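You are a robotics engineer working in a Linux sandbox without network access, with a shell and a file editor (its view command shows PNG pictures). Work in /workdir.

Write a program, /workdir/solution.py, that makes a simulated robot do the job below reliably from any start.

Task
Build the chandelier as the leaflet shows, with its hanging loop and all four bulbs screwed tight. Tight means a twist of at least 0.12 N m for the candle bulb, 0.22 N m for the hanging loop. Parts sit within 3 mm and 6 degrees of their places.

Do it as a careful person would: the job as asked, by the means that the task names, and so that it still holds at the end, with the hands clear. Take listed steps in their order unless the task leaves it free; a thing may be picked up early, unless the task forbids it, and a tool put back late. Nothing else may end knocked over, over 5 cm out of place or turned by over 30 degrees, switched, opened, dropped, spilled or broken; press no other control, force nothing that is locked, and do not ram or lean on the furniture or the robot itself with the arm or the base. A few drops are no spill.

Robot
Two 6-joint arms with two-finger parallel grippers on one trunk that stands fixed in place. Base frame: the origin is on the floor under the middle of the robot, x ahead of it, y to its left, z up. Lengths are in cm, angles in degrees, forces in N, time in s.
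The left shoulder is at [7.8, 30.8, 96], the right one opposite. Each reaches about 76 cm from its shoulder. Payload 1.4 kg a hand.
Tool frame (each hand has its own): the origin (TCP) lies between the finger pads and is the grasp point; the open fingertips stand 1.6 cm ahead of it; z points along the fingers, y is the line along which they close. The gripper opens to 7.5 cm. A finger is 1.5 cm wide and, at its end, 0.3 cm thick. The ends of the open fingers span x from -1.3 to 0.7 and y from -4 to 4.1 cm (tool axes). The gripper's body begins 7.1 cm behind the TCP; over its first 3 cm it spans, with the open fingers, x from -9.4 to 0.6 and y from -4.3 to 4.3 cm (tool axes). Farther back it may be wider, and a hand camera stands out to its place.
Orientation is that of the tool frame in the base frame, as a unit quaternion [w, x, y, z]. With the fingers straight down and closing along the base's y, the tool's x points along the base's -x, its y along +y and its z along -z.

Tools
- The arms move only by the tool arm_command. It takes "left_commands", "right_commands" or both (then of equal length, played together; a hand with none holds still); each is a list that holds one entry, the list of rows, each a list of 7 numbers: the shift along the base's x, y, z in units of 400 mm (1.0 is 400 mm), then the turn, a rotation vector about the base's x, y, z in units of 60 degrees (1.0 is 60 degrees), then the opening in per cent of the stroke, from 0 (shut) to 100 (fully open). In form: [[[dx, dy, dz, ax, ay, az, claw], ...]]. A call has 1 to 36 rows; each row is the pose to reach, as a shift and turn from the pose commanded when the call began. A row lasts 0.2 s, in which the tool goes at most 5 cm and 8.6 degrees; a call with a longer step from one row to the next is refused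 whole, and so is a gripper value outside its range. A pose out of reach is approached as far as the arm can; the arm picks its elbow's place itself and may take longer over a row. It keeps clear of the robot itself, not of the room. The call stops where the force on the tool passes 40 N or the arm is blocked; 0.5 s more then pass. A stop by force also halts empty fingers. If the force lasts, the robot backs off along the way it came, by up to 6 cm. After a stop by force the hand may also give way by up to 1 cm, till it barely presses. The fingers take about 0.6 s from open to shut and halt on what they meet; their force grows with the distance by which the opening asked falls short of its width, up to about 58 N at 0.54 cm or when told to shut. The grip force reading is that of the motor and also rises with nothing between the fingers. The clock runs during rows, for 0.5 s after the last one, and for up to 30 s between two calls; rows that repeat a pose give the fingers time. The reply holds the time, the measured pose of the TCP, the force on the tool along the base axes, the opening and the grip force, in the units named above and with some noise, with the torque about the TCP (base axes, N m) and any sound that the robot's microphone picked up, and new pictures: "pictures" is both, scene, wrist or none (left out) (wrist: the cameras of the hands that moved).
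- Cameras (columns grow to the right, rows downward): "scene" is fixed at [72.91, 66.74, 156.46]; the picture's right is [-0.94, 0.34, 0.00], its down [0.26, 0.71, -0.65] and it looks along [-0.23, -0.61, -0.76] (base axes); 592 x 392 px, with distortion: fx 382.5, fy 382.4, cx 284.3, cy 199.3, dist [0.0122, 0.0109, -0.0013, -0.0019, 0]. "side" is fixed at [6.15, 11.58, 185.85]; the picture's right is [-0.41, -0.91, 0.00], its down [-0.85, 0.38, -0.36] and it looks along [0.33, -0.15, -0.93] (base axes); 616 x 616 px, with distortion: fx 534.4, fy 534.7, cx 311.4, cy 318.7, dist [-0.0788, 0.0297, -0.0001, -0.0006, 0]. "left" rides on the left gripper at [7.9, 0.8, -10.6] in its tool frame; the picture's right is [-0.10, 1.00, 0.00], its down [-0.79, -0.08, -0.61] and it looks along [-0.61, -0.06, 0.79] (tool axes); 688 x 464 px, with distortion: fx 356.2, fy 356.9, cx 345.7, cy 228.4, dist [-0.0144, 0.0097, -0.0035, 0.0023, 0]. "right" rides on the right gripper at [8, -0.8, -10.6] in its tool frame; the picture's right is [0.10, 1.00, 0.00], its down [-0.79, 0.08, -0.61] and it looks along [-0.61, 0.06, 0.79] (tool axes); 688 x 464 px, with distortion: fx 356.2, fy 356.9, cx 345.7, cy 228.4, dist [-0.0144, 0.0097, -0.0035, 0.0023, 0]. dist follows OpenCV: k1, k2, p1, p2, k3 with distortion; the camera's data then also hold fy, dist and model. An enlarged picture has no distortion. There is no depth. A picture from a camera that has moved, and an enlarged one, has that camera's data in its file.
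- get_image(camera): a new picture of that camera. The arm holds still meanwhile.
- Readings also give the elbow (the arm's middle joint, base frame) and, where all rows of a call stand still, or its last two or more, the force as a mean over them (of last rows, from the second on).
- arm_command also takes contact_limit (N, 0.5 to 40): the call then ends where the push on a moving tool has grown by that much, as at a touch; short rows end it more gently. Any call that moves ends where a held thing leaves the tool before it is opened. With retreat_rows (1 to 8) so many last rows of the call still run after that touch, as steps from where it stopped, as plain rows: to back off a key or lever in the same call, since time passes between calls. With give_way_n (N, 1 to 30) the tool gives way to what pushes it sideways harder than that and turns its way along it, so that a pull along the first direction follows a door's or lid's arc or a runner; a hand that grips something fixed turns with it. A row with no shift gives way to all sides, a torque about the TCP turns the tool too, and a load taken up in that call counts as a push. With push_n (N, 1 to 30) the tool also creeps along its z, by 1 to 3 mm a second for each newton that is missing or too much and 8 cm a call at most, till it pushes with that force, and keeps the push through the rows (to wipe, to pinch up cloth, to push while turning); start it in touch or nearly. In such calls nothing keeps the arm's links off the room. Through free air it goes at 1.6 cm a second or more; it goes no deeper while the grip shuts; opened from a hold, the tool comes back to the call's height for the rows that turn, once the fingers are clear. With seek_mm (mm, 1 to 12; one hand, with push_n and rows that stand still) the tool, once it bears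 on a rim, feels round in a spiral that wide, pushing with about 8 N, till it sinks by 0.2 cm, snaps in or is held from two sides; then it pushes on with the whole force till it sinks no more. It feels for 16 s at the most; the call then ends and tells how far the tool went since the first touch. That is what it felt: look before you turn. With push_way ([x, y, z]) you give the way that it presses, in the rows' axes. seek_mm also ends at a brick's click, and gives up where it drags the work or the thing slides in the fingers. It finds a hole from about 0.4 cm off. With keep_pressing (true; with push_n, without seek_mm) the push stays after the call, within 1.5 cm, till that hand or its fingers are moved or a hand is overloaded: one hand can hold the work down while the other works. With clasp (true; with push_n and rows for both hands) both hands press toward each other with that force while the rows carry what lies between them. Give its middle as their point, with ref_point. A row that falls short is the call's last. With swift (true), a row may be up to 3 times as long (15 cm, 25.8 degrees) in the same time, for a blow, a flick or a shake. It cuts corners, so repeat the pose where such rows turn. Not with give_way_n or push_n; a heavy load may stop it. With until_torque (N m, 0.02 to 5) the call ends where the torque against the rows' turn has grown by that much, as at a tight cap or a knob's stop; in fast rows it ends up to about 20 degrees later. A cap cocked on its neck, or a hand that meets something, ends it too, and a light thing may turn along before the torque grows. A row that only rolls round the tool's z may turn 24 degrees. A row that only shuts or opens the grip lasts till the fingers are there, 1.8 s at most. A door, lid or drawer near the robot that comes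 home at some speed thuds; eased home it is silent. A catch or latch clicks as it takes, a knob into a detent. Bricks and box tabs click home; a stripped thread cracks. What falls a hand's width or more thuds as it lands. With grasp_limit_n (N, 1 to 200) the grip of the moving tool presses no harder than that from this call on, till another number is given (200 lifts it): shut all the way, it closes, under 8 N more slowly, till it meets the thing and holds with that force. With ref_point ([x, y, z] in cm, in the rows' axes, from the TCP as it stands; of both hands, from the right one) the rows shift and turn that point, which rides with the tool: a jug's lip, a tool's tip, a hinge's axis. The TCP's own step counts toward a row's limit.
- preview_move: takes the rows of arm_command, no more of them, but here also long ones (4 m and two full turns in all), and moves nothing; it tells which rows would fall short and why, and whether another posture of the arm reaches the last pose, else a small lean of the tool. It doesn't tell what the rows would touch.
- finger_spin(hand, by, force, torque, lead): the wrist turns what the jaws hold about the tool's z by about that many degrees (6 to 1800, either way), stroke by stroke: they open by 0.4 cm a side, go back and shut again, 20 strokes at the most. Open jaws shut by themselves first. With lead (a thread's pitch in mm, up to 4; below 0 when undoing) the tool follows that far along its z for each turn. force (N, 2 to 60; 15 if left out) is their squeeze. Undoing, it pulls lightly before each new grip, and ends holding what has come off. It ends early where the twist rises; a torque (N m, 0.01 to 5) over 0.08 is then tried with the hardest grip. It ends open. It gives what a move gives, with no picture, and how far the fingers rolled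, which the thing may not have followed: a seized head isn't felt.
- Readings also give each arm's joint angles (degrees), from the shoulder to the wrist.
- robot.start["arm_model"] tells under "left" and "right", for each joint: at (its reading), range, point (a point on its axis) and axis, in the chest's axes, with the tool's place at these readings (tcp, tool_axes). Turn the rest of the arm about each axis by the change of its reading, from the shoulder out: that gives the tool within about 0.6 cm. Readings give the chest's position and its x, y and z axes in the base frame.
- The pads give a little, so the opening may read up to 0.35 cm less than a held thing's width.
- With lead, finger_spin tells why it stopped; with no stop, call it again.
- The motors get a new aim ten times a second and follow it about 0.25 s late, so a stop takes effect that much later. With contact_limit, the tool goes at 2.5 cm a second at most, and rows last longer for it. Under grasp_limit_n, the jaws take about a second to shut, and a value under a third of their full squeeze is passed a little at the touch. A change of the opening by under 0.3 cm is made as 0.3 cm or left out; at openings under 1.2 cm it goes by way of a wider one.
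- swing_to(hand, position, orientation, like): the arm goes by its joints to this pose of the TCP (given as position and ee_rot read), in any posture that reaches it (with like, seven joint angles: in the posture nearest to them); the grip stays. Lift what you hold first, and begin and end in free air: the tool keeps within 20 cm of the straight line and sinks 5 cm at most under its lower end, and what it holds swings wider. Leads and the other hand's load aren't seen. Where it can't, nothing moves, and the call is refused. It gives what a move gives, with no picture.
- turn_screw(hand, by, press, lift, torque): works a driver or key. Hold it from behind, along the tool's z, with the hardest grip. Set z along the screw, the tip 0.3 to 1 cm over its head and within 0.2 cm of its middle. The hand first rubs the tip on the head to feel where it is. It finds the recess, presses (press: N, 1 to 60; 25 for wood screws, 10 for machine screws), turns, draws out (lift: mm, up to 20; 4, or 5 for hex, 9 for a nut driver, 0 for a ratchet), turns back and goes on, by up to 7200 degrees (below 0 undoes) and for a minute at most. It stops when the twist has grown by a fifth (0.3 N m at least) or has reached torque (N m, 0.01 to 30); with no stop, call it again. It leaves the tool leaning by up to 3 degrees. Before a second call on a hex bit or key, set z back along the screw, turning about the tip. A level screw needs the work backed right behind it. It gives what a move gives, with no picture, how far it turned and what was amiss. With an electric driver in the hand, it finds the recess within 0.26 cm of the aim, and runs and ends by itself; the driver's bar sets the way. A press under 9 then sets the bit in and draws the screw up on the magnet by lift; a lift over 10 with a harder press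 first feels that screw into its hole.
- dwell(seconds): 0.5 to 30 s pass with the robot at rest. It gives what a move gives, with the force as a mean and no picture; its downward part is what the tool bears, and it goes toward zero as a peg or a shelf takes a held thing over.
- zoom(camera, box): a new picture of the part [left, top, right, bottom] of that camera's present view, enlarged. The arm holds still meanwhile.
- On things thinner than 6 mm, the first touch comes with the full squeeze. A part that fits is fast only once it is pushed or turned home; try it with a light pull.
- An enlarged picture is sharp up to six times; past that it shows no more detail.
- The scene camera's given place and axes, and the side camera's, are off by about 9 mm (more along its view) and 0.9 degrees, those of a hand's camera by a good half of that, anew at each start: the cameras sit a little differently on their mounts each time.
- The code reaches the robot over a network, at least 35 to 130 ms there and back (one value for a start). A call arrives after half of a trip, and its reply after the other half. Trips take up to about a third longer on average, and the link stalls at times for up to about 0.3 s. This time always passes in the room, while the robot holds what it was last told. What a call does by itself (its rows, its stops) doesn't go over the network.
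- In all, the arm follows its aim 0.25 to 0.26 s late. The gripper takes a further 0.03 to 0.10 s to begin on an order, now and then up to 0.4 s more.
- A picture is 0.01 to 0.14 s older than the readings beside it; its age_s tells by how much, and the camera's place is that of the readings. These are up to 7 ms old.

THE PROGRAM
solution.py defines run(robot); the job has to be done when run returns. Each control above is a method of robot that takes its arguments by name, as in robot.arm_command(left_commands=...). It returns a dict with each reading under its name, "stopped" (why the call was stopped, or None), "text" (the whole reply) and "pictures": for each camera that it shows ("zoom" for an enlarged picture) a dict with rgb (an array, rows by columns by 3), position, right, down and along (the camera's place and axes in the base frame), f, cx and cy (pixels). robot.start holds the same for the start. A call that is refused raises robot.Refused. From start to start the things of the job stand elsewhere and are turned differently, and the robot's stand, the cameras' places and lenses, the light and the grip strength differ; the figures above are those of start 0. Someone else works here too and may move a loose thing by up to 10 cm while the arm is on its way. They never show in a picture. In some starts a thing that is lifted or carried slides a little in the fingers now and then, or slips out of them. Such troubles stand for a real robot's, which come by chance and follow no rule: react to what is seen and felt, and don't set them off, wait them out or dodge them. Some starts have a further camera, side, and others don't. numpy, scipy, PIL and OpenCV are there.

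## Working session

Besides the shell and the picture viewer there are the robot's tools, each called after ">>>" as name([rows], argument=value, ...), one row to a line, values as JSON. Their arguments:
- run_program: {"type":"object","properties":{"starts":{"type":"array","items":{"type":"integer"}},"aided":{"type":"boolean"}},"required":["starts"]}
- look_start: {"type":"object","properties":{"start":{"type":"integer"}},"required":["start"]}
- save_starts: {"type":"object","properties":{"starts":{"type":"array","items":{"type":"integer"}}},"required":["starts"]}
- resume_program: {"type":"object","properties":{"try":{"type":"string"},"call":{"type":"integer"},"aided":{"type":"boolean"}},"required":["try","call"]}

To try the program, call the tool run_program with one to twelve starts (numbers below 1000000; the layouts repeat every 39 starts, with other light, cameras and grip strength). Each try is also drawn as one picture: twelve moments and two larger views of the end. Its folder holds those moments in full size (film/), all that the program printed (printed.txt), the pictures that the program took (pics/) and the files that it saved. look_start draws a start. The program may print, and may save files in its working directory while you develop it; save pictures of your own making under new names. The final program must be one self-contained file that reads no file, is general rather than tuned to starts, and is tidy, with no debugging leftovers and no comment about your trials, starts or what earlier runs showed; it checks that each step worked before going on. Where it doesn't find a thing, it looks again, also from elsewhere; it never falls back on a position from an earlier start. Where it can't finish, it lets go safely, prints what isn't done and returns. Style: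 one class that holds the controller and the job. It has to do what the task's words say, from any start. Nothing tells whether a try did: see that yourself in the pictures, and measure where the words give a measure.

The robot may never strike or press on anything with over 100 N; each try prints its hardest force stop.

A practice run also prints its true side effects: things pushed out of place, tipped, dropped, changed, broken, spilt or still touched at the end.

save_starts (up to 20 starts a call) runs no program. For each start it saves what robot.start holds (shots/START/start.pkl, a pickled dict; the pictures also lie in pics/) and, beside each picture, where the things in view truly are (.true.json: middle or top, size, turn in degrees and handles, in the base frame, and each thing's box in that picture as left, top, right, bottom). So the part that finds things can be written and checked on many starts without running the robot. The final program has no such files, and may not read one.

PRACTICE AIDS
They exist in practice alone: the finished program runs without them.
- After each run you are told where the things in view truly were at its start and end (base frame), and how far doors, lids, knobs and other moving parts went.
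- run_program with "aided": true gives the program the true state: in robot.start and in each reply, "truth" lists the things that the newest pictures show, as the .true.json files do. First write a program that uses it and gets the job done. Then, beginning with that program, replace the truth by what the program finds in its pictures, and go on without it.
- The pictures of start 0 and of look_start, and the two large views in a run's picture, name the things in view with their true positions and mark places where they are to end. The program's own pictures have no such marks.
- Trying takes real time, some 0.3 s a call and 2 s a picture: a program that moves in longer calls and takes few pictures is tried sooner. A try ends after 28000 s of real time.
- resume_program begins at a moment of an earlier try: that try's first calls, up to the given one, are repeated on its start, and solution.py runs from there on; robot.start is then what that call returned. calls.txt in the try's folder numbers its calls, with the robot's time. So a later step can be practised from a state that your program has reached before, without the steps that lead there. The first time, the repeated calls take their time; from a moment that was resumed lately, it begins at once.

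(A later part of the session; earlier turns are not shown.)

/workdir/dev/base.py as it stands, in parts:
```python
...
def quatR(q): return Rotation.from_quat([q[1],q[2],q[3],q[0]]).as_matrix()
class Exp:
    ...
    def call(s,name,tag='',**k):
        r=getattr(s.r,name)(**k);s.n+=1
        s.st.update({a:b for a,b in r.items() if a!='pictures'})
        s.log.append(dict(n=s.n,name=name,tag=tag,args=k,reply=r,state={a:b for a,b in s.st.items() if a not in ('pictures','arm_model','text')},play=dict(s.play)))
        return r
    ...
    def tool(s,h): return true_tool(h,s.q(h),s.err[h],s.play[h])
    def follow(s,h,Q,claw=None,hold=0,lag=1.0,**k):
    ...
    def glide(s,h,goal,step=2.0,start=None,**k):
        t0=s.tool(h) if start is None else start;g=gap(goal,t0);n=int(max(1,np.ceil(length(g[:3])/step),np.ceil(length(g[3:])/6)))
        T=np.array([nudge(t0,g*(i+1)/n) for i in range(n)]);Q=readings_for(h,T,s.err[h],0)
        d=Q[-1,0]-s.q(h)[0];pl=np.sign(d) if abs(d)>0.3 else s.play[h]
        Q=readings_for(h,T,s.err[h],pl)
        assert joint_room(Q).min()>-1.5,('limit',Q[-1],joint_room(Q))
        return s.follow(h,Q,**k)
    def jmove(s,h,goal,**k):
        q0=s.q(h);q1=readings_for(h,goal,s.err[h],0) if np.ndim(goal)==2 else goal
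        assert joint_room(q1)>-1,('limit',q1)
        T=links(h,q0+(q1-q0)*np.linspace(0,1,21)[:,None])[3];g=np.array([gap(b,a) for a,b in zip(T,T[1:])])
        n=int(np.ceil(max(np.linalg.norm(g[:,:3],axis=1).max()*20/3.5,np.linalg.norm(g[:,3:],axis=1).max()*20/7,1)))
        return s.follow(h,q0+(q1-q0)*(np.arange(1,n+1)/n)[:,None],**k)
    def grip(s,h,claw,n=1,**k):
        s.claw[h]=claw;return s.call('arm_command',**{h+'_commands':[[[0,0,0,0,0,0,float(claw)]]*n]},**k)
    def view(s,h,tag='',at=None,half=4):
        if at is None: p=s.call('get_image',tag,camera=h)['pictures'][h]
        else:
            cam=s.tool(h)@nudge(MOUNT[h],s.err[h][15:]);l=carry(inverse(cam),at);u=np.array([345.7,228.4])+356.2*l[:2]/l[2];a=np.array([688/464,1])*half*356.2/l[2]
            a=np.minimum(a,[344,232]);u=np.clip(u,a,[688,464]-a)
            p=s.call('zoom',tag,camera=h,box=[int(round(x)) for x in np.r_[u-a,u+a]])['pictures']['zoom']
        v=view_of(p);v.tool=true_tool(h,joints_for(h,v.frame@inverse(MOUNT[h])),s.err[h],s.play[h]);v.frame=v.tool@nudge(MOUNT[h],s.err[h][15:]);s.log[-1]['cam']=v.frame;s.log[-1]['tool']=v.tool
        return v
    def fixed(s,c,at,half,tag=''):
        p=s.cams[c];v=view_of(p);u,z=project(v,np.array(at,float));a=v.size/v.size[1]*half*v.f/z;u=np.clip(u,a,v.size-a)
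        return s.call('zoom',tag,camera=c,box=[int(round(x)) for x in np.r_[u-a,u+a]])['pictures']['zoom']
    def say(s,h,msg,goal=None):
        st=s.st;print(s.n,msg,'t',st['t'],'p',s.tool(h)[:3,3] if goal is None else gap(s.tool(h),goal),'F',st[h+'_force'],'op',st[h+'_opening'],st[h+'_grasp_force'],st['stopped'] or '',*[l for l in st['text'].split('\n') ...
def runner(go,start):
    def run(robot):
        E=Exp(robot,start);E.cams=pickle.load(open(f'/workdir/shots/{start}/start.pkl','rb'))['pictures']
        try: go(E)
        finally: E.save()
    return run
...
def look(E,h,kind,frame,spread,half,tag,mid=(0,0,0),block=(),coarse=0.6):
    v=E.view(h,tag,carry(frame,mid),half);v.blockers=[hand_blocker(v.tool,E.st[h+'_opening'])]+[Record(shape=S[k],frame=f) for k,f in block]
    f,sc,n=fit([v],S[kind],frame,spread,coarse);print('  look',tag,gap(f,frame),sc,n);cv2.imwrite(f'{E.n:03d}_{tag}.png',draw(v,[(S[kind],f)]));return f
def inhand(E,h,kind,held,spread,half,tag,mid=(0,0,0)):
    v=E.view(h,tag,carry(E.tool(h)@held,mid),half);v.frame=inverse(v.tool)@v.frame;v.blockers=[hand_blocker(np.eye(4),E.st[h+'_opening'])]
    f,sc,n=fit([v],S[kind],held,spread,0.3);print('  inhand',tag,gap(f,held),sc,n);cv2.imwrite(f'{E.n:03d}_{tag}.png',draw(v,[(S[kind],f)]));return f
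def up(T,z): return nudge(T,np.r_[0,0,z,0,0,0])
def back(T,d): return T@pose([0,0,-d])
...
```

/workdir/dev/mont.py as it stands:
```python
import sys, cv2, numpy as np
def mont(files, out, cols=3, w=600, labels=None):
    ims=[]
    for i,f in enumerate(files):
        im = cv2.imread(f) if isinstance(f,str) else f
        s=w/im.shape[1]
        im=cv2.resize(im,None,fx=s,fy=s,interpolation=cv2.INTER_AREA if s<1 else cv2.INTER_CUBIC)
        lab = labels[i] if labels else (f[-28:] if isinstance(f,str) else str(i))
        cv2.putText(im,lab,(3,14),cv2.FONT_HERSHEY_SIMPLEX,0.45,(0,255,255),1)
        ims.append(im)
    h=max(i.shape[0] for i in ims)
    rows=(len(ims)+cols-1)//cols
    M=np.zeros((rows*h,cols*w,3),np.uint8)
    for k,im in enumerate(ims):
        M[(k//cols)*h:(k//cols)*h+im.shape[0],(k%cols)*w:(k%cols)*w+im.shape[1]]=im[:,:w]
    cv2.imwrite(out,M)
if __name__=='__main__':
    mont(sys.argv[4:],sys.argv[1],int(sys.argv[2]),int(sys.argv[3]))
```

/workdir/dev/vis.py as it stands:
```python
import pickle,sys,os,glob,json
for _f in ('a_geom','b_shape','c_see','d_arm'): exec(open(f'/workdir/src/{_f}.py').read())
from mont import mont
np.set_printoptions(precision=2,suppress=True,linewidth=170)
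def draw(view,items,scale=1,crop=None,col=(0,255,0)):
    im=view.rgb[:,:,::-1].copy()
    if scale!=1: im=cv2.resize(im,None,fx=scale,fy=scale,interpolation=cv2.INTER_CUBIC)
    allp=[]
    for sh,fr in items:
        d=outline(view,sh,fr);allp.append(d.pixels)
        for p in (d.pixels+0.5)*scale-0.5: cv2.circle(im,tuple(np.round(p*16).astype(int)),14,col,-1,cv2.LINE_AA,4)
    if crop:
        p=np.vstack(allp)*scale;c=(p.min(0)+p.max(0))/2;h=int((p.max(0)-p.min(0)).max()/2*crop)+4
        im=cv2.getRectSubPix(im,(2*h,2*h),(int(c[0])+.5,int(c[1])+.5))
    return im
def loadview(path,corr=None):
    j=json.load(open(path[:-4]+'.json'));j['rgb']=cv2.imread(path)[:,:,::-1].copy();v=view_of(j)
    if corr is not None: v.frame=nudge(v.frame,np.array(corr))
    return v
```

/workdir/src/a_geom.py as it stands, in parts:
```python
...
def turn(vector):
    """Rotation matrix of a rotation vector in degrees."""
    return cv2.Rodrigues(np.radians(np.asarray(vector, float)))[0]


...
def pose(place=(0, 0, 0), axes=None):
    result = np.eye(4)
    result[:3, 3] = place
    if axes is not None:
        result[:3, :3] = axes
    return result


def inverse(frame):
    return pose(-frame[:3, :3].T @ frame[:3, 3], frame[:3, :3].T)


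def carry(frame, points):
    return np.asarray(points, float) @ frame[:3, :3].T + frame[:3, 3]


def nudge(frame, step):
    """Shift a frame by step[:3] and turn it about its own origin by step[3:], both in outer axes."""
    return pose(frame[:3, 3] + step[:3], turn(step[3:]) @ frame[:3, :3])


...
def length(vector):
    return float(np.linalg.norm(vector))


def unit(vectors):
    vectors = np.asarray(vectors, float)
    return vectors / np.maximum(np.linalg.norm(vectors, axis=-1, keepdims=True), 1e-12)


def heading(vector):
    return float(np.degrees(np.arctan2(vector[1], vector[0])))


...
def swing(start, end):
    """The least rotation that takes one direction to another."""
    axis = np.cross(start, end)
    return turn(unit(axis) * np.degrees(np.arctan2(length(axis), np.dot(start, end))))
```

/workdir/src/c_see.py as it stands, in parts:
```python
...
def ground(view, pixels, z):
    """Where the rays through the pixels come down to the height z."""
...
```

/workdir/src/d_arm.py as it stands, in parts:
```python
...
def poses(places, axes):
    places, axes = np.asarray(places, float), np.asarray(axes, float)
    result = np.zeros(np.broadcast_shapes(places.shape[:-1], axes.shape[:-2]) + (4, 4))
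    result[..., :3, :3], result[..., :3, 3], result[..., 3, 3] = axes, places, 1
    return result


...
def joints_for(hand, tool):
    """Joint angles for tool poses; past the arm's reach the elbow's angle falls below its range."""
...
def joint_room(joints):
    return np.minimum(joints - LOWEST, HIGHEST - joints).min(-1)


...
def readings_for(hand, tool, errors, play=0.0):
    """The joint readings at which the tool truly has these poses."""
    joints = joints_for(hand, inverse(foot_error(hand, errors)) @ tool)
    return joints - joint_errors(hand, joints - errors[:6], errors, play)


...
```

View /workdir/dev/m1.png

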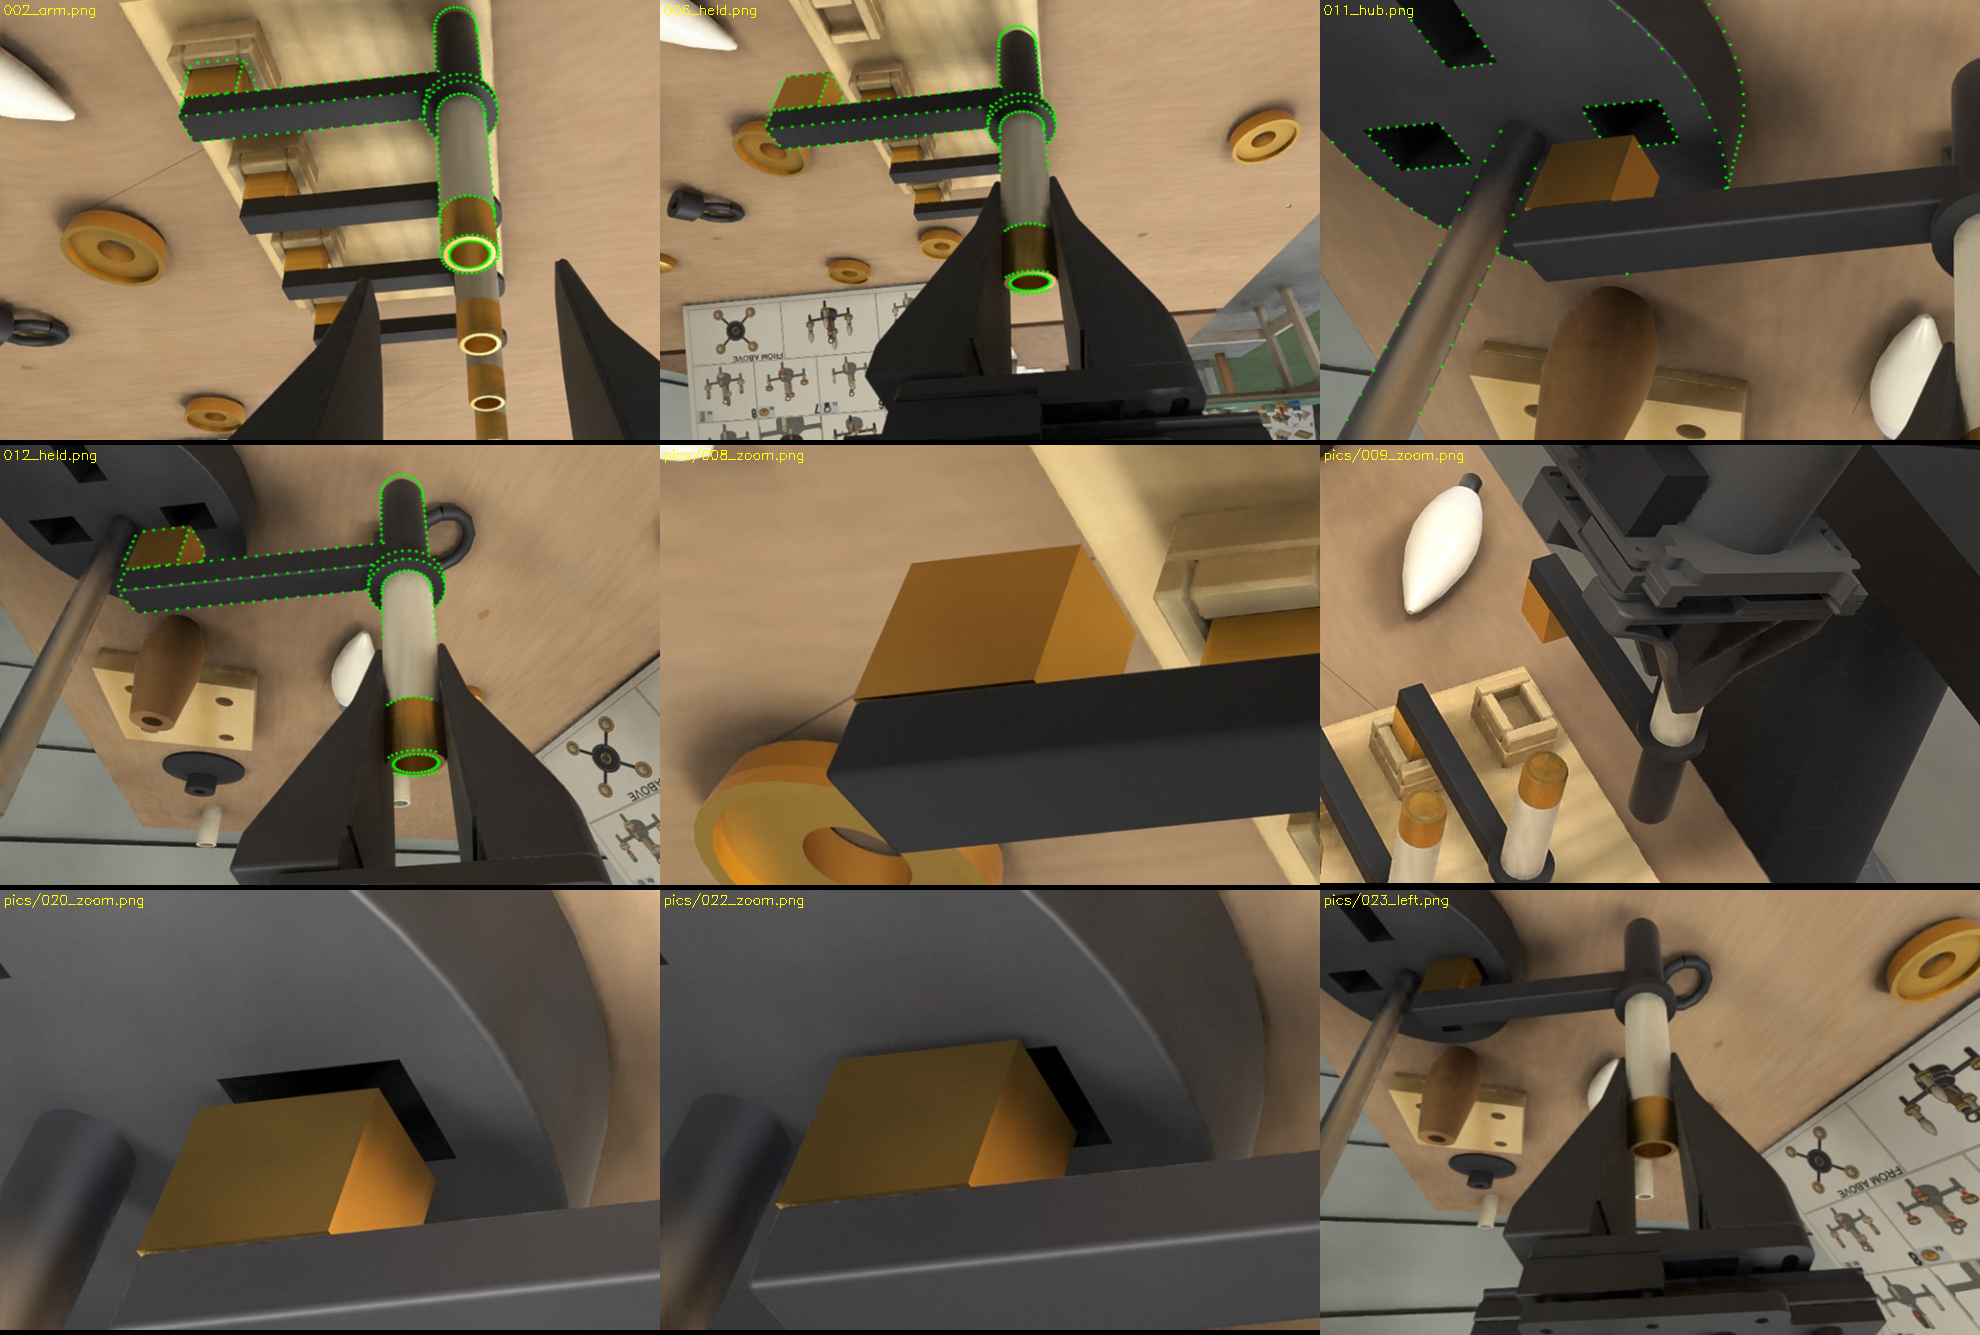

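```bash
cd /workdir/dev; cat > t2.py <<'E'
from base import *
import sys
L=pickle.load(open(f'../runs/{sys.argv[1]}/log.pkl','rb'));h=sys.argv[2];st=pickle.load(open('../shots/0/start.pkl','rb'))
rd=lambda st:pose(st[h+'_position'],quatR(st[h+'_ee_rot']))
T=rd(st);q0=joints_for(h,T)
for e in L:
    if e['name']=='arm_command':
        rows=e['args'][h+'_commands'][0];r=np.array(rows[-1]);T=nudge(T,r[:6]*([40]*3+[60]*3));q=joints_for(h,rd(e['state']))
        print(e['n'],len(rows),'dq',q-q0,'lag',joints_for(h,T)-q,gap(T,rd(e['state']))[:3],e['state'][h+'_force']);q0=q
print(q)
E
python t2.py 009_start0 left; python t2.py 008_start0 right | head -24
```

```text
1 6 dq [ 37.46 -19.86  32.14 -35.78   4.54  33.71] lag [-0.   -0.61  0.8  -0.68  0.13 -0.06] [-0.08  0.06 -0.1 ] [4.0, 0.4, 2.0]
3 8 dq [ -2.06  12.71   6.16 -18.99  -0.5   -1.97] lag [-0.14  0.52  0.21 -0.12 -0.19 -0.22] [-0.19  0.07 -0.32] [0.0, -1.3, 2.5]
4 1 dq [ 0.07 -0.02 -0.03  0.02 -0.22 -0.  ] lag [-0.22  0.54  0.24 -0.14  0.02 -0.22] [-0.19  0.17 -0.34] [-0.3, -0.1, 2.1]
5 8 dq [ -0.15  -6.84 -11.19  18.78   0.1    0.1 ] lag [-0.05 -0.79 -0.81 -0.05  0.19  0.31] [ 0.5  -0.04  0.79] [-1.3, -0.8, -4.5]
9 7 dq [ 18.15  31.36 -47.16  15.27  -4.65 -11.32] lag [ 0.16  0.4  -1.11  0.01 -0.31 -0.22] [ 0.31 -0.39  0.31] [-7.5, 4.0, -4.5]
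10 6 dq [  9.72  30.71 -32.99   4.25  -9.25 -24.67] lag [ 0.13 -0.03 -0.24 -0.4  -0.68 -0.23] [ 0.02 -0.4   0.2 ] [-10.1, 8.6, -3.2]
13 1 dq [ 0.32  0.69 -3.52  2.56 -0.07 -0.13] lag [ 0.2   0.64 -1.57  0.8  -0.57 -0.19] [-0.07 -0.38  0.18] [-5.4, 4.9, -3.4]
14 3 dq [-0.05  0.11  3.64 -3.09 -0.14  0.25] lag [ 0.26 -1.    0.02 -0.5  -0.43  0.18] [ 0.01 -0.5   0.96] [5.1, -3.7, 0.2]
15 1 dq [ 0.1  -0.06  1.36 -1.63  0.12 -0.22] lag [ 0.19 -1.33  0.17 -0.81 -0.76 -0.28] [ 0.11 -0.59  1.22] [4.4, -2.6, -1.1]
16 1 dq [-0.26 -0.27  1.67 -2.01 -0.46  0.08] lag [-0.02 -1.38  0.21 -0.76 -0.6   0.33] [ 0.21 -0.39  1.24] [12.4, -9.3, -1.1]
18 11 dq [0.01 0.15 0.49 0.06 0.21 0.13] lag [-0.36  0.18  5.89 -7.76 -0.77  0.24] [ 0.47 -0.24 -2.55] [-2.0, 1.0, -1.6]
[ 38.73  54.44  51.16  52.86  80.22 -28.5 ]
3 8 dq [  5.3   13.9    3.92 -39.2    4.63  53.74] lag [ 0.19  0.66  0.46 -0.43  0.45  0.5 ] [-0.05  0.08 -0.63] [-0.3, -1.0, 1.6]
4 5 dq [ 0.1   2.27  6.49 -8.65  0.06  0.1 ] lag [ 0.12  0.58  0.38 -0.4   0.36  0.33] [-0.1   0.08 -0.53] [-2.5, 1.2, 2.5]
5 2 dq [-0.28  0.14  0.85 -1.12 -0.08 -0.01] lag [-0.05  0.8   0.23 -0.35  0.43  0.33] [-0.17 -0.05 -0.61] [0.8, -0.1, 2.0]
6 1 dq [-0.08  0.32 -0.39 -0.11  0.2   0.03] lag [-0.2   0.48 -0.38 -0.24  0.23  0.31] [ 0.09 -0.3  -0.1 ] [0.8, 0.8, -0.5]
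7 7 dq [ 11.17  -9.76  -3.01  10.24 -13.54 -27.98] lag [ 0.18 -0.62 -0.65  0.46 -0.5  -0.27] [0.22 0.16 0.7 ] [-4.2, 0.3, -4.5]
8 10 dq [ 0.01  1.53  7.43 -8.91 -0.42 -0.27] lag [ 0.22  0.65  0.12 -0.12 -0.11 -0.06] [-0.    0.19 -0.46] [1.3, -0.1, 1.4]
9 2 dq [-0.05  0.42  0.56 -0.8  -0.17  0.09] lag [ 0.27  0.54  0.36 -0.43  0.06  0.45] [-0.01  0.21 -0.48] [-0.7, -0.7, 3.0]
10 1 dq [ 0.03  0.08 -0.04 -0.19  0.08  0.02] lag [ 0.24  0.46 -0.6  -0.25  0.24  0.42] [ 0.39 -0.05  0.05] [-3.9, 1.1, -1.5]
11 6 dq [-16.98  21.88 -44.91  27.74  10.92  21.68] lag [-0.15  0.56 -0.37 -0.04  0.3   0.2 ] [-0.02 -0.25 -0.24] [-8.4, 8.2, -4.4]
12 7 dq [-0.22 -0.33  9.72 -9.49  0.12 -0.35] lag [-0.12  0.7   0.31 -0.37  0.15 -0.11] [-0.13 -0.07 -0.67] [-1.3, -0.1, 1.4]
13 2 dq [ 0.25  0.16  0.66 -0.82  0.07  0.13] lag [ 0.07  0.64  0.64 -0.63  0.08  0.35] [-0.03  0.1  -0.77] [0.6, -1.0, 1.7]
14 1 dq [ 0.02  0.03  0.14 -0.08 -0.22  0.01] lag [ 0.27  0.6   0.5  -0.55  0.04  0.34] [ 0.12  0.21 -0.68] [-0.2, -0.8, 1.2]
15 8 dq [ 24.23 -34.    37.08   6.08  -0.65   3.35] lag [ 0.23 -0.38  0.19  0.72  0.11  0.4 ] [-0.33  0.22  0.09] [3.0, -2.4, 1.2]
16 12 dq [ 0.13  1.74  7.49 -8.9   0.28  0.11] lag [ 0.16  0.78  0.13 -0.21  0.08  0.24] [-0.04  0.09 -0.4 ] [0.4, -0.9, 1.4]
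17 2 dq [-0.24  0.49  0.78 -1.16 -0.02 -0.13] lag [-0.04  0.62  0.19 -0.22 -0.16 -0.24] [-0.08  0.03 -0.35] [0.6, 0.1, 1.7]
18 1 dq [-0.05  0.1  -0.11  0.01  0.01  0.17] lag [-0.21  0.52 -0.7   0.36 -0.16  0.19] [ 0.17 -0.1   0.06] [-5.1, 2.1, -2.3]
19 7 dq [-31.74  16.13 -32.05  15.98 -15.64 -58.13] lag [ 0.1   0.48 -0.26  0.28  0.03 -0.06] [ 0.04  0.04 -0.18] [0.4, 0.3, 0.3]
20 5 dq [ 0.14  0.75  8.49 -9.17  0.09 -0.11] lag [ 0.18  0.81 -0.06  0.1   0.18  0.54] [-0.01  0.15 -0.47] [0.0, -0.3, 3.4]
21 2 dq [ 0.22  0.46  0.33 -0.59  0.12  0.07] lag [ 0.17  0.58  0.45 -0.38  0.05  0.46] [-0.02  0.2  -0.55] [-2.6, 2.8, 1.8]
22 1 dq [-0.28  0.29 -0.13 -0.47 -0.19  0.24] lag [ 0.01  0.29 -0.42  0.09 -0.02  0.22] [ 0.11 -0.09  0.01] [2.5, -2.8, 0.6]
23 8 dq [ 39.25 -22.94  14.44   2.13   8.33  35.23] lag [ 0.27 -0.33  0.47  0.01  0.39  0.6 ] [-0.22  0.11 -0.08] [6.0, -2.6, 1.9]
24 11 dq [ 0.26  1.61  7.85 -9.27  0.24  0.22] lag [ 0.09  0.45  0.56 -0.54  0.14  0.35] [-0.11  0.05 -0.45] [0.6, -1.0, 2.2]
25 2 dq [-0.32  0.16  1.06 -1.19 -0.17 -0.07] lag [-0.03  0.55  0.41 -0.53  0.31  0.42] [-0.07 -0.06 -0.42] [-0.1, 0.7, 0.5]
26 1 dq [-0.05  0.29 -0.27 -0.05  0.11  0.05] lag [-0.2   0.25 -0.32 -0.48  0.2   0.37] [ 0.32 -0.2   0.05] [-2.5, 0.7, -0.5]
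```

```bash
cd /workdir/dev; cat ../runs/009_start0/calls.txt | tail -5; cat > e6.py <<'E'
import sys; sys.path.insert(0,'/workdir/dev')
from base import *
def go(E):
    h='left';E.claw[h]=0;E.say(h,'start')
    E.call('arm_command',left_commands=[[[0,0,0,0,0,0,0]]*3],push_n=10,seek_mm=5,push_way=[0,0,-1]);E.say(h,'seek')
    E.view(h);E.fixed('scene',[41,-6,79],10)
    E.call('arm_command',left_commands=[[[0,0,0,0,0,0,0]]*10],push_n=15,push_way=[0,0,-1]);E.say(h,'push')
    E.view(h);E.fixed('scene',[41,-6,79],10)
    E.grip(h,50);E.say(h,'open')
    E.view(h);E.fixed('scene',[41,-6,79],10)
run=runner(go,0)
E
cp e6.py ../solution.py
```

```text
16 16.9 s arm_command
17 16.9 s zoom
18 17.9 s arm_command
19 17.9 s zoom
20 18.0 s get_image
```

>>> resume_program(try="009_start0", call=18)

```text
start 0: the program ran to its end; ended at 30 s after 9 calls; force stops 0; side effects: lamp arm0 is still touched; picture: runs/010_start0/film.png
truly, at the start (base frame, cm): chandelier hub middle [36.3, -8.4, 83.2], turned 24.0 degrees; chandelier arm middle [33.5, 20.9, 80.7], turned 90.0 degrees; candle cup middle [61.3, 13.6, 74.8], turned -15.0 degrees; candle sleeve middle [68.5, -33.2, 76.6], turned -89.0 degrees; chandelier arm middle [38.7, 20.9, 80.7], turned 90.0 degrees; candle cup middle [48.0, 45.9, 74.8], turned 95.0 degrees; candle sleeve middle [51.6, -29.0, 76.6], turned -50.0 degrees; chandelier arm middle [43.9, 20.9, 80.7], turned 90.0 degrees; candle cup middle [66.3, -0.5, 74.8], turned 49.0 degrees; candle sleeve middle [36.9, -58.6, 76.6], turned -65.0 degrees; chandelier arm middle [49.1, 20.9, 80.7], turned 90.0 degrees; candle cup middle [43.8, 4.5, 74.8], turned -42.0 degrees; candle sleeve middle [58.5, -37.4, 76.6], turned 82.0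 degrees; hub cover middle [36.7, -43.9, 75.5], turned -35.0 degrees; oak column middle [36.8, -19.1, 77.9], turned 99.0 degrees; brass collar middle [60.1, -22.1, 74.8], turned 79.0 degrees
truly, at the end (base frame, cm): chandelier hub middle [36.3, -8.4, 83.2], turned 23.0 degrees; chandelier arm middle [43.6, -5.3, 80.1], turned 23.0 degrees; candle cup middle [61.3, 13.6, 74.8], turned -15.0 degrees; candle sleeve middle [68.5, -33.2, 76.6], turned -89.0 degrees; chandelier arm middle [38.7, 20.9, 80.7], turned 90.0 degrees; candle cup middle [48.0, 45.9, 74.8], turned 95.0 degrees; candle sleeve middle [51.6, -29.0, 76.6], turned -50.0 degrees; chandelier arm middle [43.9, 20.9, 80.7], turned 90.0 degrees; candle cup middle [66.3, -0.5, 74.8], turned 49.0 degrees; candle sleeve middle [36.9, -58.6, 76.6], turned -65.0 degrees; chandelier arm middle [49.1, 20.9, 80.7], turned 90.0 degrees; candle cup middle [43.8, 4.5, 74.8], turned -42.0 degrees; candle sleeve middle [58.5, -37.4, 76.6], turned 82.0 degrees; hub cover middle [36.7, -43.9, 75.5], turned -35.0 degrees; oak column middle [36.8, -19.1, 77.9], turned 99.0 degrees; brass collar middle [60.1, -22.1, 74.8], turned 79.0 degrees
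0 start t 17.9 p [47.48 -3.12 86.47] F [-2.3, 1.0, -1.1] op 1.66 57.8 stopped in row 2 (left hand): the force on the tool changed by as much as was asked; the commanded pose now lies on the row's line, as far along as the tool got stopped in row 2 (left hand): the force on the tool changed by as much as was asked; the commanded pose now lies on the row's line, as far along as the tool got
1 seek t 26.1 p [48.2  -3.64 84.  ] F [-2.3, 2.4, -0.6] op 1.66 58.2 stopped in row 3 (left hand): it sank and bears again, or is held from two sides; the commanded pose is now the measured one the left tool went since the first touch: [0.71, -0.46, -2.33] stopped in row 3 (left hand): it sank and bears again, or is held from two sides; the commanded pose is now the measured one
4 push t 28.8 p [48.11 -3.57 83.78] F [3.0, -2.1, 11.6] op 1.66 58.1 
7 open t 30.1 p [48.4  -3.65 80.8 ] F [6.7, -5.6, -0.6] op 3.76 0.0
```

```bash
cd /workdir/runs/010_start0; ls pics; python ../../dev/mont.py ../../dev/m1.png 3 600 $(ls pics/*.png | tail -6); python - <<'E'
import pickle
for e in pickle.load(open('log.pkl','rb')):
    if e['name']=='arm_command': print(e['reply']['text'][:700],'\n')
E
```

```text
025_left.json
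025_left.png
026_zoom.json
026_zoom.png
028_left.json
028_left.png
029_zoom.json
029_zoom.png
031_left.json
031_left.png
032_zoom.json
032_zoom.png
t: 26.1
left_position: [48.32, -4.85, 84.12]
left_ee_rot: [0.156, 0.561, 0.804, -0.118]
left_force: [-2.3, 2.4, -0.6]
left_mean force: [-0.41, 1.1, 5.9]
left_torque: [0.04, -0.08, 0.05]
left_opening: 1.66
left_grasp_force: 58.2
left_joint angles: [38.0, 62.2, 0.0, 42.0, 56.9, 77.7, -29.7]
left_elbow: [26.0, 14.39, 108.29]
right_position: [23.23, -49.49, 101.04]
right_ee_rot: [-0.001, 0.003, 1.0, -0.006]
right_force: [0.3, -0.3, 0.0]
right_mean force: [0.08, -0.01, 0.01]
right_torque: [0.0, -0.01, -0.04]
right_opening: 7.5
right_grasp_force: 0.1
right_joint angles: [-41.7, 4.1, 0.0, 93.4, 82.1, 90.6, -41.5]
right_elbow: [8.89, -32.59, 122.31]
left joints allow a turn about the tool's z of: [9 

t: 28.8
left_position: [48.23, -4.78, 83.92]
left_ee_rot: [0.163, 0.56, 0.804, -0.118]
left_force: [3.0, -2.1, 11.6]
left_mean force: [5.51, -3.45, 8.84]
left_torque: [0.31, 0.28, 0.0]
left_opening: 1.66
left_grasp_force: 58.1
left_joint angles: [38.0, 60.3, 0.0, 46.2, 53.7, 77.7, -29.6]
left_elbow: [25.59, 14.71, 109.11]
right_position: [23.23, -49.49, 101.04]
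right_ee_rot: [-0.001, 0.003, 1.0, -0.006]
right_force: [1.0, -0.4, 0.6]
right_mean force: [0.0, 0.19, 0.12]
right_torque: [0.01, -0.04, 0.0]
right_opening: 7.5
right_grasp_force: 0.0
right_joint angles: [-41.7, 4.1, 0.0, 93.4, 82.1, 90.6, -41.5]
right_elbow: [8.89, -32.59, 122.31]
left joints allow a turn about the tool's z of: [90.0 

t: 30.1
left_position: [48.51, -4.89, 80.93]
left_ee_rot: [0.158, 0.56, 0.805, -0.118]
left_force: [6.7, -5.6, -0.6]
left_mean force: [0.51, -0.19, 3.34]
left_torque: [0.04, 0.05, 0.01]
left_opening: 3.76
left_grasp_force: 0.0
left_joint angles: [37.9, 63.3, 0.0, 47.1, 50.3, 77.6, -29.6]
left_elbow: [26.23, 14.29, 107.89]
right_position: [23.23, -49.49, 101.04]
right_ee_rot: [-0.001, 0.003, 1.0, -0.006]
right_force: [-0.4, 0.0, -0.2]
right_mean force: [0.18, 0.15, 0.43]
right_torque: [0.01, 0.02, -0.02]
right_opening: 7.5
right_grasp_force: 0.1
right_joint angles: [-41.7, 4.1, 0.0, 93.4, 82.1, 90.6, -41.5]
right_elbow: [8.89, -32.59, 122.31]
left joints allow a turn about the tool's z of: [9 
```

View /workdir/dev/m1.png

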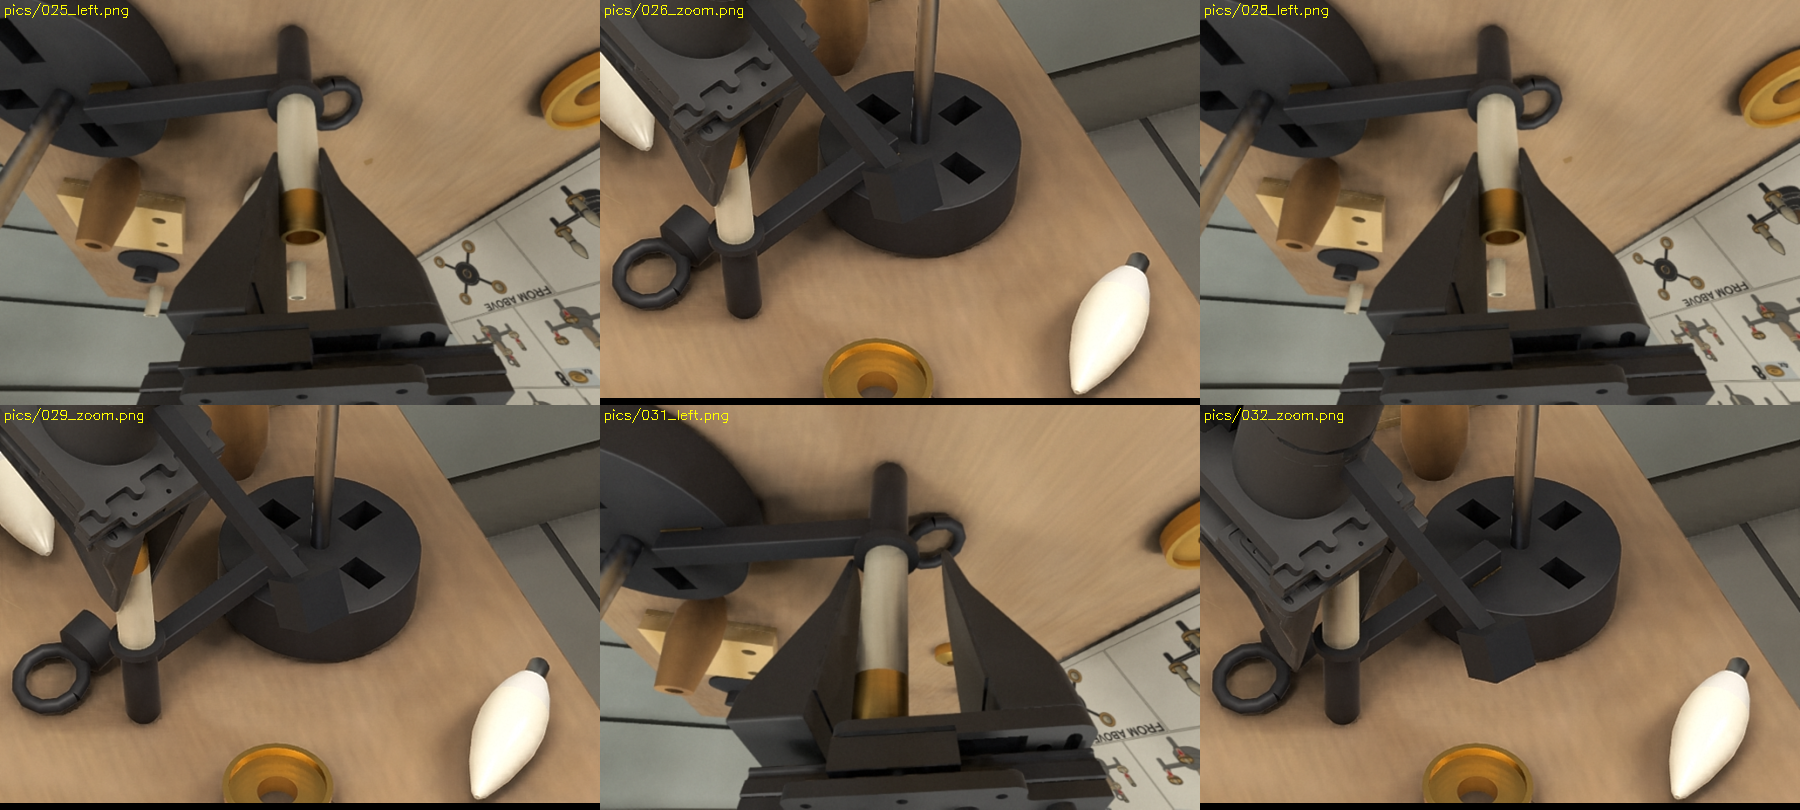

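```bash
cd /workdir/dev; cat h2.py; sed -n 1,25p h3.py; cat > t3.py <<'E'
from base import *
from vis import loadview
from mont import mont
vs=[loadview('../shots/0/pics/000_side.png',[0.07,0.02,-0.77,-0.04,-0.14,0.43]),loadview('../shots/0/pics/000_scene.png',[-1,-0.18,-0.66,0.76,0.22,-0.69])]
print(ground(vs[0],[[285,393],[307,399]],75.6),ground(vs[1],[[339,176],[335,197]],75.6))
# reach of vertical fingers
for z in (84,88,90,92,95,97):
    row=[]
    for roll in (0,30,60,90,115):
        r=np.arange(20,60,0.25);T=poses(np.c_[6+r,r*0-30,r*0+z],aim(0));
        best=0
        for rr in r:
            q=joints_for('right',poses([6+rr,-30,z],aim(np.arange(0,130,1.))));k=np.abs(np.abs(q[:,5])-roll).argmin()
            if joint_room(q[k])>0: best=rr
        row.append(best)
    print(z,row)
E
python t3.py
```

```text
from h1 import *
ims=[];lab=[]
for e in L:
    if (e['name']=='zoom' and not e['tag'].startswith(('hand','fing'))) or e['tag'] in('fing100','fing40'):
        im=list(e['reply']['pictures'].values())[0]['rgb'][:,:,::-1].copy()
        if e['tag'].startswith('fing'): im=(255*(im/255.)**0.55).astype(np.uint8)
        ims.append(im);lab.append(f"{e['n']} {e['tag']}")
mont(ims[1:],'m1.png',4,480,lab[1:])
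from h1 import *
import cal1
from cal1 import hand_blocker,tframe
exec(open('shapes0.py').read())
P=dict(P0);P.update(json.load(open('P.json')));S=shapes(P)
T=pickle.load(open('../runs/005_start0/start.pkl','rb'))['truth'];items=[(S[t['name']],tframe(t)) for t in T]
V=[]
for a,b in zip(L,L[1:]):
    if b['name']=='zoom' and not b['tag'].startswith(('hand','fing')):
        h=a['args']['camera'];v=view_of(a['reply']['pictures'][h]);z=view_of(b['reply']['pictures']['zoom'])
        tool=true_tool(h,joints_for(h,v.frame@inverse(MOUNT[h])),CAL[0,h]);z.frame=tool@nudge(MOUNT[h],CAL[0,h][15:]);z.blockers=[hand_blocker(tool)];z.tag=b['tag'];V.append(z)
c=[0.07,0.02,-0.77,-0.04,-0.14,0.43]
for f,t in(('007','bulb loop block'),('006','arm')):
    v=loadview(f'../runs/002_start0/pics/{f}_zoom.png',c);v.tag=t;V.append(v)
v=loadview(f'../runs/002_start0/pics/009_zoom.png',[-1.,-0.18,-0.66,0.76,0.22,-0.69]);v.tag='arm';V.append(v)
V=[v for i,v in enumerate(V) if i not in(2,10)]
def lying(p,d,roll=0): 
    d=unit(d);x=unit(np.cross(Z,d));return pose(p,np.c_[x,np.cross(d,x),d])
O={'bulb':[('bulb',lying([49.46,-24.03,75.3],[-.54,9.3,.3]))],'loop':[('loop',lying([48.6,-8.3,75.35],[2.75,1.48,-0.55]))],'block':[('block',pose([36.45,-28.45,74]))],
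 'arm':[('chandelier arm',tframe(t)) for t in T if t['name']=='chandelier arm']+[('plate',pose([41.3,15.95,74],turn(Z*90)))],'cup':[('candle cup',pose([48,45.9,74]))]}
keys=[k for k in P if k[0] in'blkar' or k.startswith('cup')];ok=[(t,i) for t in O for i in range(len(O[t]))];O0={t:list(O[t]) for t in O};C0=[v.frame.copy() for v in V]
for it,reach in enumerate([.7,.6,.5,.4,.4,.3,.3,.25,.25,.2,.2,.2,.15,.15,.12,.1,.1,.08,.08]):
    S=shapes(P);n=len(keys)+6*len(V)+6*len(ok);H=np.zeros((n,n));g=np.zeros(n);Sd=[shapes({**P,k:P[k]+1e-4}) for k in keys];rms=[]
    for iv,v in enumerate(V):
      for io,(t,i) in enumerate(ok):
[[32.14  6.2  75.6 ]
 [29.12  2.51 75.6 ]] [[29.26  0.95 75.6 ]
 [33.83  7.77 75.6 ]]
84 [np.float64(47.5), np.float64(48.0), np.float64(49.75), np.float64(52.0), np.float64(53.75)]
88 [np.float64(46.25), np.float64(46.75), np.float64(48.5), np.float64(50.75), np.float64(52.5)]
90 [np.float64(45.25), np.float64(45.75), np.float64(47.5), np.float64(49.75), np.float64(51.5)]
92 [np.float64(44.0), np.float64(44.5), np.float64(46.25), np.float64(48.5), np.float64(50.5)]
95 [np.float64(41.5), np.float64(42.25), np.float64(44.0), np.float64(46.25), np.float64(48.0)]
97 [np.float64(39.5), np.float64(40.25), np.float64(42.0), np.float64(44.25), np.float64(46.0)]
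```

```bash
cd /workdir/dev; cat >> base.py <<'E'
def lying(p,d):
    d=unit(d);x=unit(np.cross(Z,d));return pose(p,np.c_[x,np.cross(d,x),d])
def bestyaw(E,h,p,tilt,yaws=np.arange(-180,180,5.),rise=4):
    m=np.minimum(joint_room(joints_for(h,poses(p,aim(yaws,tilt)))),joint_room(joints_for(h,poses(np.add(p,[0,0,rise]),aim(yaws,tilt)))));return yaws[m.argmax()],m.max()
def settle(E,h,G,n=3,tol=0.05):
    for i in range(n):
        e=gap(E.tool(h),G)
        if length(e[:2])<tol and abs(e[2])<0.15: break
        q=joints_for(h,E.aimed[h])+(readings_for(h,G,E.err[h],E.play[h])-E.q(h));E.follow(h,[q],lag=0)
    print('   settle',i,gap(E.tool(h),G))
E
cat > t4.py <<'E'
from base import *
for x in (33.5,38.7,43.9,49.1):
    ys=np.arange(-180,180,15.);m=joint_room(joints_for('left',poses([x,25.5,91],aim(ys,72))));print(x,[(int(y),int(a)) for y,a in zip(ys,m) if a>0])
print(joints_for('left',pose([31,4,75.7],aim(-124,18))))
E
python t4.py
```

```text
33.5 [(-75, 7), (-60, 17), (-45, 11), (-30, 2), (15, 4), (30, 14), (45, 16)]
38.7 [(-75, 16), (-60, 19), (-45, 19), (-30, 11), (-15, 7), (0, 7), (15, 11), (30, 20), (45, 19), (60, 16)]
43.9 [(-75, 16), (-60, 21), (-45, 30), (-30, 22), (-15, 18), (0, 17), (15, 21), (30, 29), (45, 22), (60, 16)]
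49.1 [(-75, 16), (-60, 22), (-45, 36), (-30, 33), (-15, 29), (0, 29), (15, 32), (30, 40), (45, 25), (60, 16)]
[ 44.64  35.   112.26  29.31  72.32 -78.83]
```

```bash
cd /workdir/dev; cat > e7.py <<'E'
import sys; sys.path.insert(0,'/workdir/dev')
from base import *
def go(E):
    h='left';K='bulb'
    B=lying([28.8,0.3,75.85],[5,7.5,-0.3])
    def gr(B):
        p=carry(B,[0,0,4.2]);p[2]=75.9;return pose(p,aim(heading(-B[:3,2]),18))
    E.jmove(h,pose([35,15,99],aim(-80,10)),claw=75);E.jmove(h,back(gr(B),8))
    B=look(E,h,K,B,[1,1,0.05,.5,.5,10],7,'bulb',(0,0,4.5),coarse=1.5)
    B=look(E,h,K,B,[1,1,0.05,.5,.5,10],5,'bulb',(0,0,4.5))
    G=gr(B);E.glide(h,back(G,0.5),1.0);settle(E,h,G);E.say(h,'at',G)
    E.grip(h,0,grasp_limit_n=20);E.say(h,'shut',G)
    held=inverse(E.tool(h))@B
    E.glide(h,up(G,18),2.0);E.say(h,'lifted')
    held=inhand(E,h,K,held,[.3,.1,.3,2,5,3],6,'held',(0,0,4.5))
    A=pose([49.1,15.95,74.6],turn(Z*90))
    def goal(A,held):
        top=carry(A,[9.6,0,12.2]);R=aim(-35,72);R=swing(R@held[:3,2],Z)@R
        return pose(top-R@held[:3,3],R)
    E.jmove(h,pose([42,15,101],aim(-70,50)));E.jmove(h,up(goal(A,held),5))
    A=look(E,h,'chandelier arm',A,[1,1,0.05,0.05,0.05,3],4,'arm',(9.6,0,10))
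    held=inhand(E,h,K,held,[.3,.1,.3,2,5,3],6,'held',(0,0,4.5))
    G=goal(A,held);E.glide(h,up(G,1.0),0.7);settle(E,h,up(G,0.5));E.view(h,'over',carry(A,[9.6,0,12.2]),2.5)
    for k in range(4):
        E.follow(h,[joints_for(h,up(E.aimed[h],-d)) for d in (.2,.4,.6)],lag=0);E.say(h,'down',G)
    E.view(h,'in',carry(A,[9.6,0,12.2]),2.5)
run=runner(go,0)
E
cp e7.py ../solution.py
```

```text
(no output)
```

>>> run_program(starts=[0])

```text
start 0: the program crashed; ended at 18 s after 12 calls; force stops 0; side effects: lamp bulb1 is still touched; picture: runs/011_start0/film.png
truly, at the start (base frame, cm): chandelier hub middle [36.3, -8.4, 83.2], turned 24.0 degrees; chandelier arm middle [33.5, 20.9, 80.7], turned 90.0 degrees; candle cup middle [61.3, 13.6, 74.8], turned -15.0 degrees; candle sleeve middle [68.5, -33.2, 76.6], turned -89.0 degrees; chandelier arm middle [38.7, 20.9, 80.7], turned 90.0 degrees; candle cup middle [48.0, 45.9, 74.8], turned 95.0 degrees; candle sleeve middle [51.6, -29.0, 76.6], turned -50.0 degrees; chandelier arm middle [43.9, 20.9, 80.7], turned 90.0 degrees; candle cup middle [66.3, -0.5, 74.8], turned 49.0 degrees; candle sleeve middle [36.9, -58.6, 76.6], turned -65.0 degrees; chandelier arm middle [49.1, 20.9, 80.7], turned 90.0 degrees; candle cup middle [43.8, 4.5, 74.8], turned -42.0 degrees; candle sleeve middle [58.5, -37.4, 76.6], turned 82.0 degrees; hub cover middle [36.7, -43.9, 75.5], turned -35.0 degrees; oak column middle [36.8, -19.1, 77.9], turned 99.0 degrees; brass collar middle [60.1, -22.1, 74.8], turned 79.0 degrees
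truly, at the end (base frame, cm): chandelier hub middle [36.3, -8.4, 83.2], turned 24.0 degrees; chandelier arm middle [33.5, 20.9, 80.7], turned 90.0 degrees; candle cup middle [61.3, 13.6, 74.8], turned -15.0 degrees; candle sleeve middle [68.5, -33.2, 76.6], turned -89.0 degrees; chandelier arm middle [38.7, 20.9, 80.7], turned 90.0 degrees; candle cup middle [48.0, 45.9, 74.8], turned 95.0 degrees; candle sleeve middle [51.6, -29.0, 76.6], turned -50.0 degrees; chandelier arm middle [43.9, 20.9, 80.7], turned 90.0 degrees; candle cup middle [66.3, -0.5, 74.8], turned 49.0 degrees; candle sleeve middle [36.9, -58.6, 76.6], turned -65.0 degrees; chandelier arm middle [49.1, 20.9, 80.7], turned 90.0 degrees; candle cup middle [43.8, 4.5, 74.8], turned -42.0 degrees; candle sleeve middle [58.5, -37.4, 76.6], turned 82.0 degrees; hub cover middle [36.7, -43.9, 75.5], turned -35.0 degrees; oak column middle [36.8, -19.1, 77.9], turned 99.0 degrees; brass collar middle [60.1, -22.1, 74.8], turned 79.0 degrees
  look bulb [-0.45  0.21 -0.    0.06 -0.05 -2.27] 0.17 148
  look bulb [-0.02  0.17  0.01  0.03 -0.02 -1.29] 0.14 118
   settle 2 [-0.03  0.1   0.21  0.04 -0.03  0.15]
8 at t 9.8 p [-0.03  0.1   0.21  0.04 -0.03  0.15] F [-2.0, 4.6, 8.3] op 5.59 0.1 
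9 shut t 12.4 p [ 0.12 -0.1   0.21 -0.06 -0.09  0.01] F [-2.2, 4.2, 6.6] op 3.18 16.9 
10 lifted t 14.8 p [30.96  4.11 93.73] F [-0.2, 0.7, -3.2] op 3.18 16.5 
  inhand held [-0.05 -0.02 -0.09  0.22 -1.57  1.79] 0.13 122
Traceback (most recent call last):
  File "/workdir/dev/base.py", line 67, in run
    try: go(E)
         ~~^^^
  File "solution.py", line 20, in go
    E.jmove(h,pose([42,15,101],aim(-70,50)));E.jmove(h,up(goal(A,held),5))
                                             ~~~~~~~^^^^^^^^^^^^^^^^^^^^^^
  File "/workdir/dev/base.py", line 45, in jmove
    assert joint_room(q1)>-1,('limit',q1)
           ^^^^^^^^^^^^^^^^^
AssertionError: ('limit', array([ 16.64,  88.54,  13.43, 150.04, 114.72,  -7.58]))
```

```bash
cd /workdir/runs/011_start0; python ../../dev/mont.py ../../dev/m1.png 3 600 0*.png
```

```text
(no output)
```

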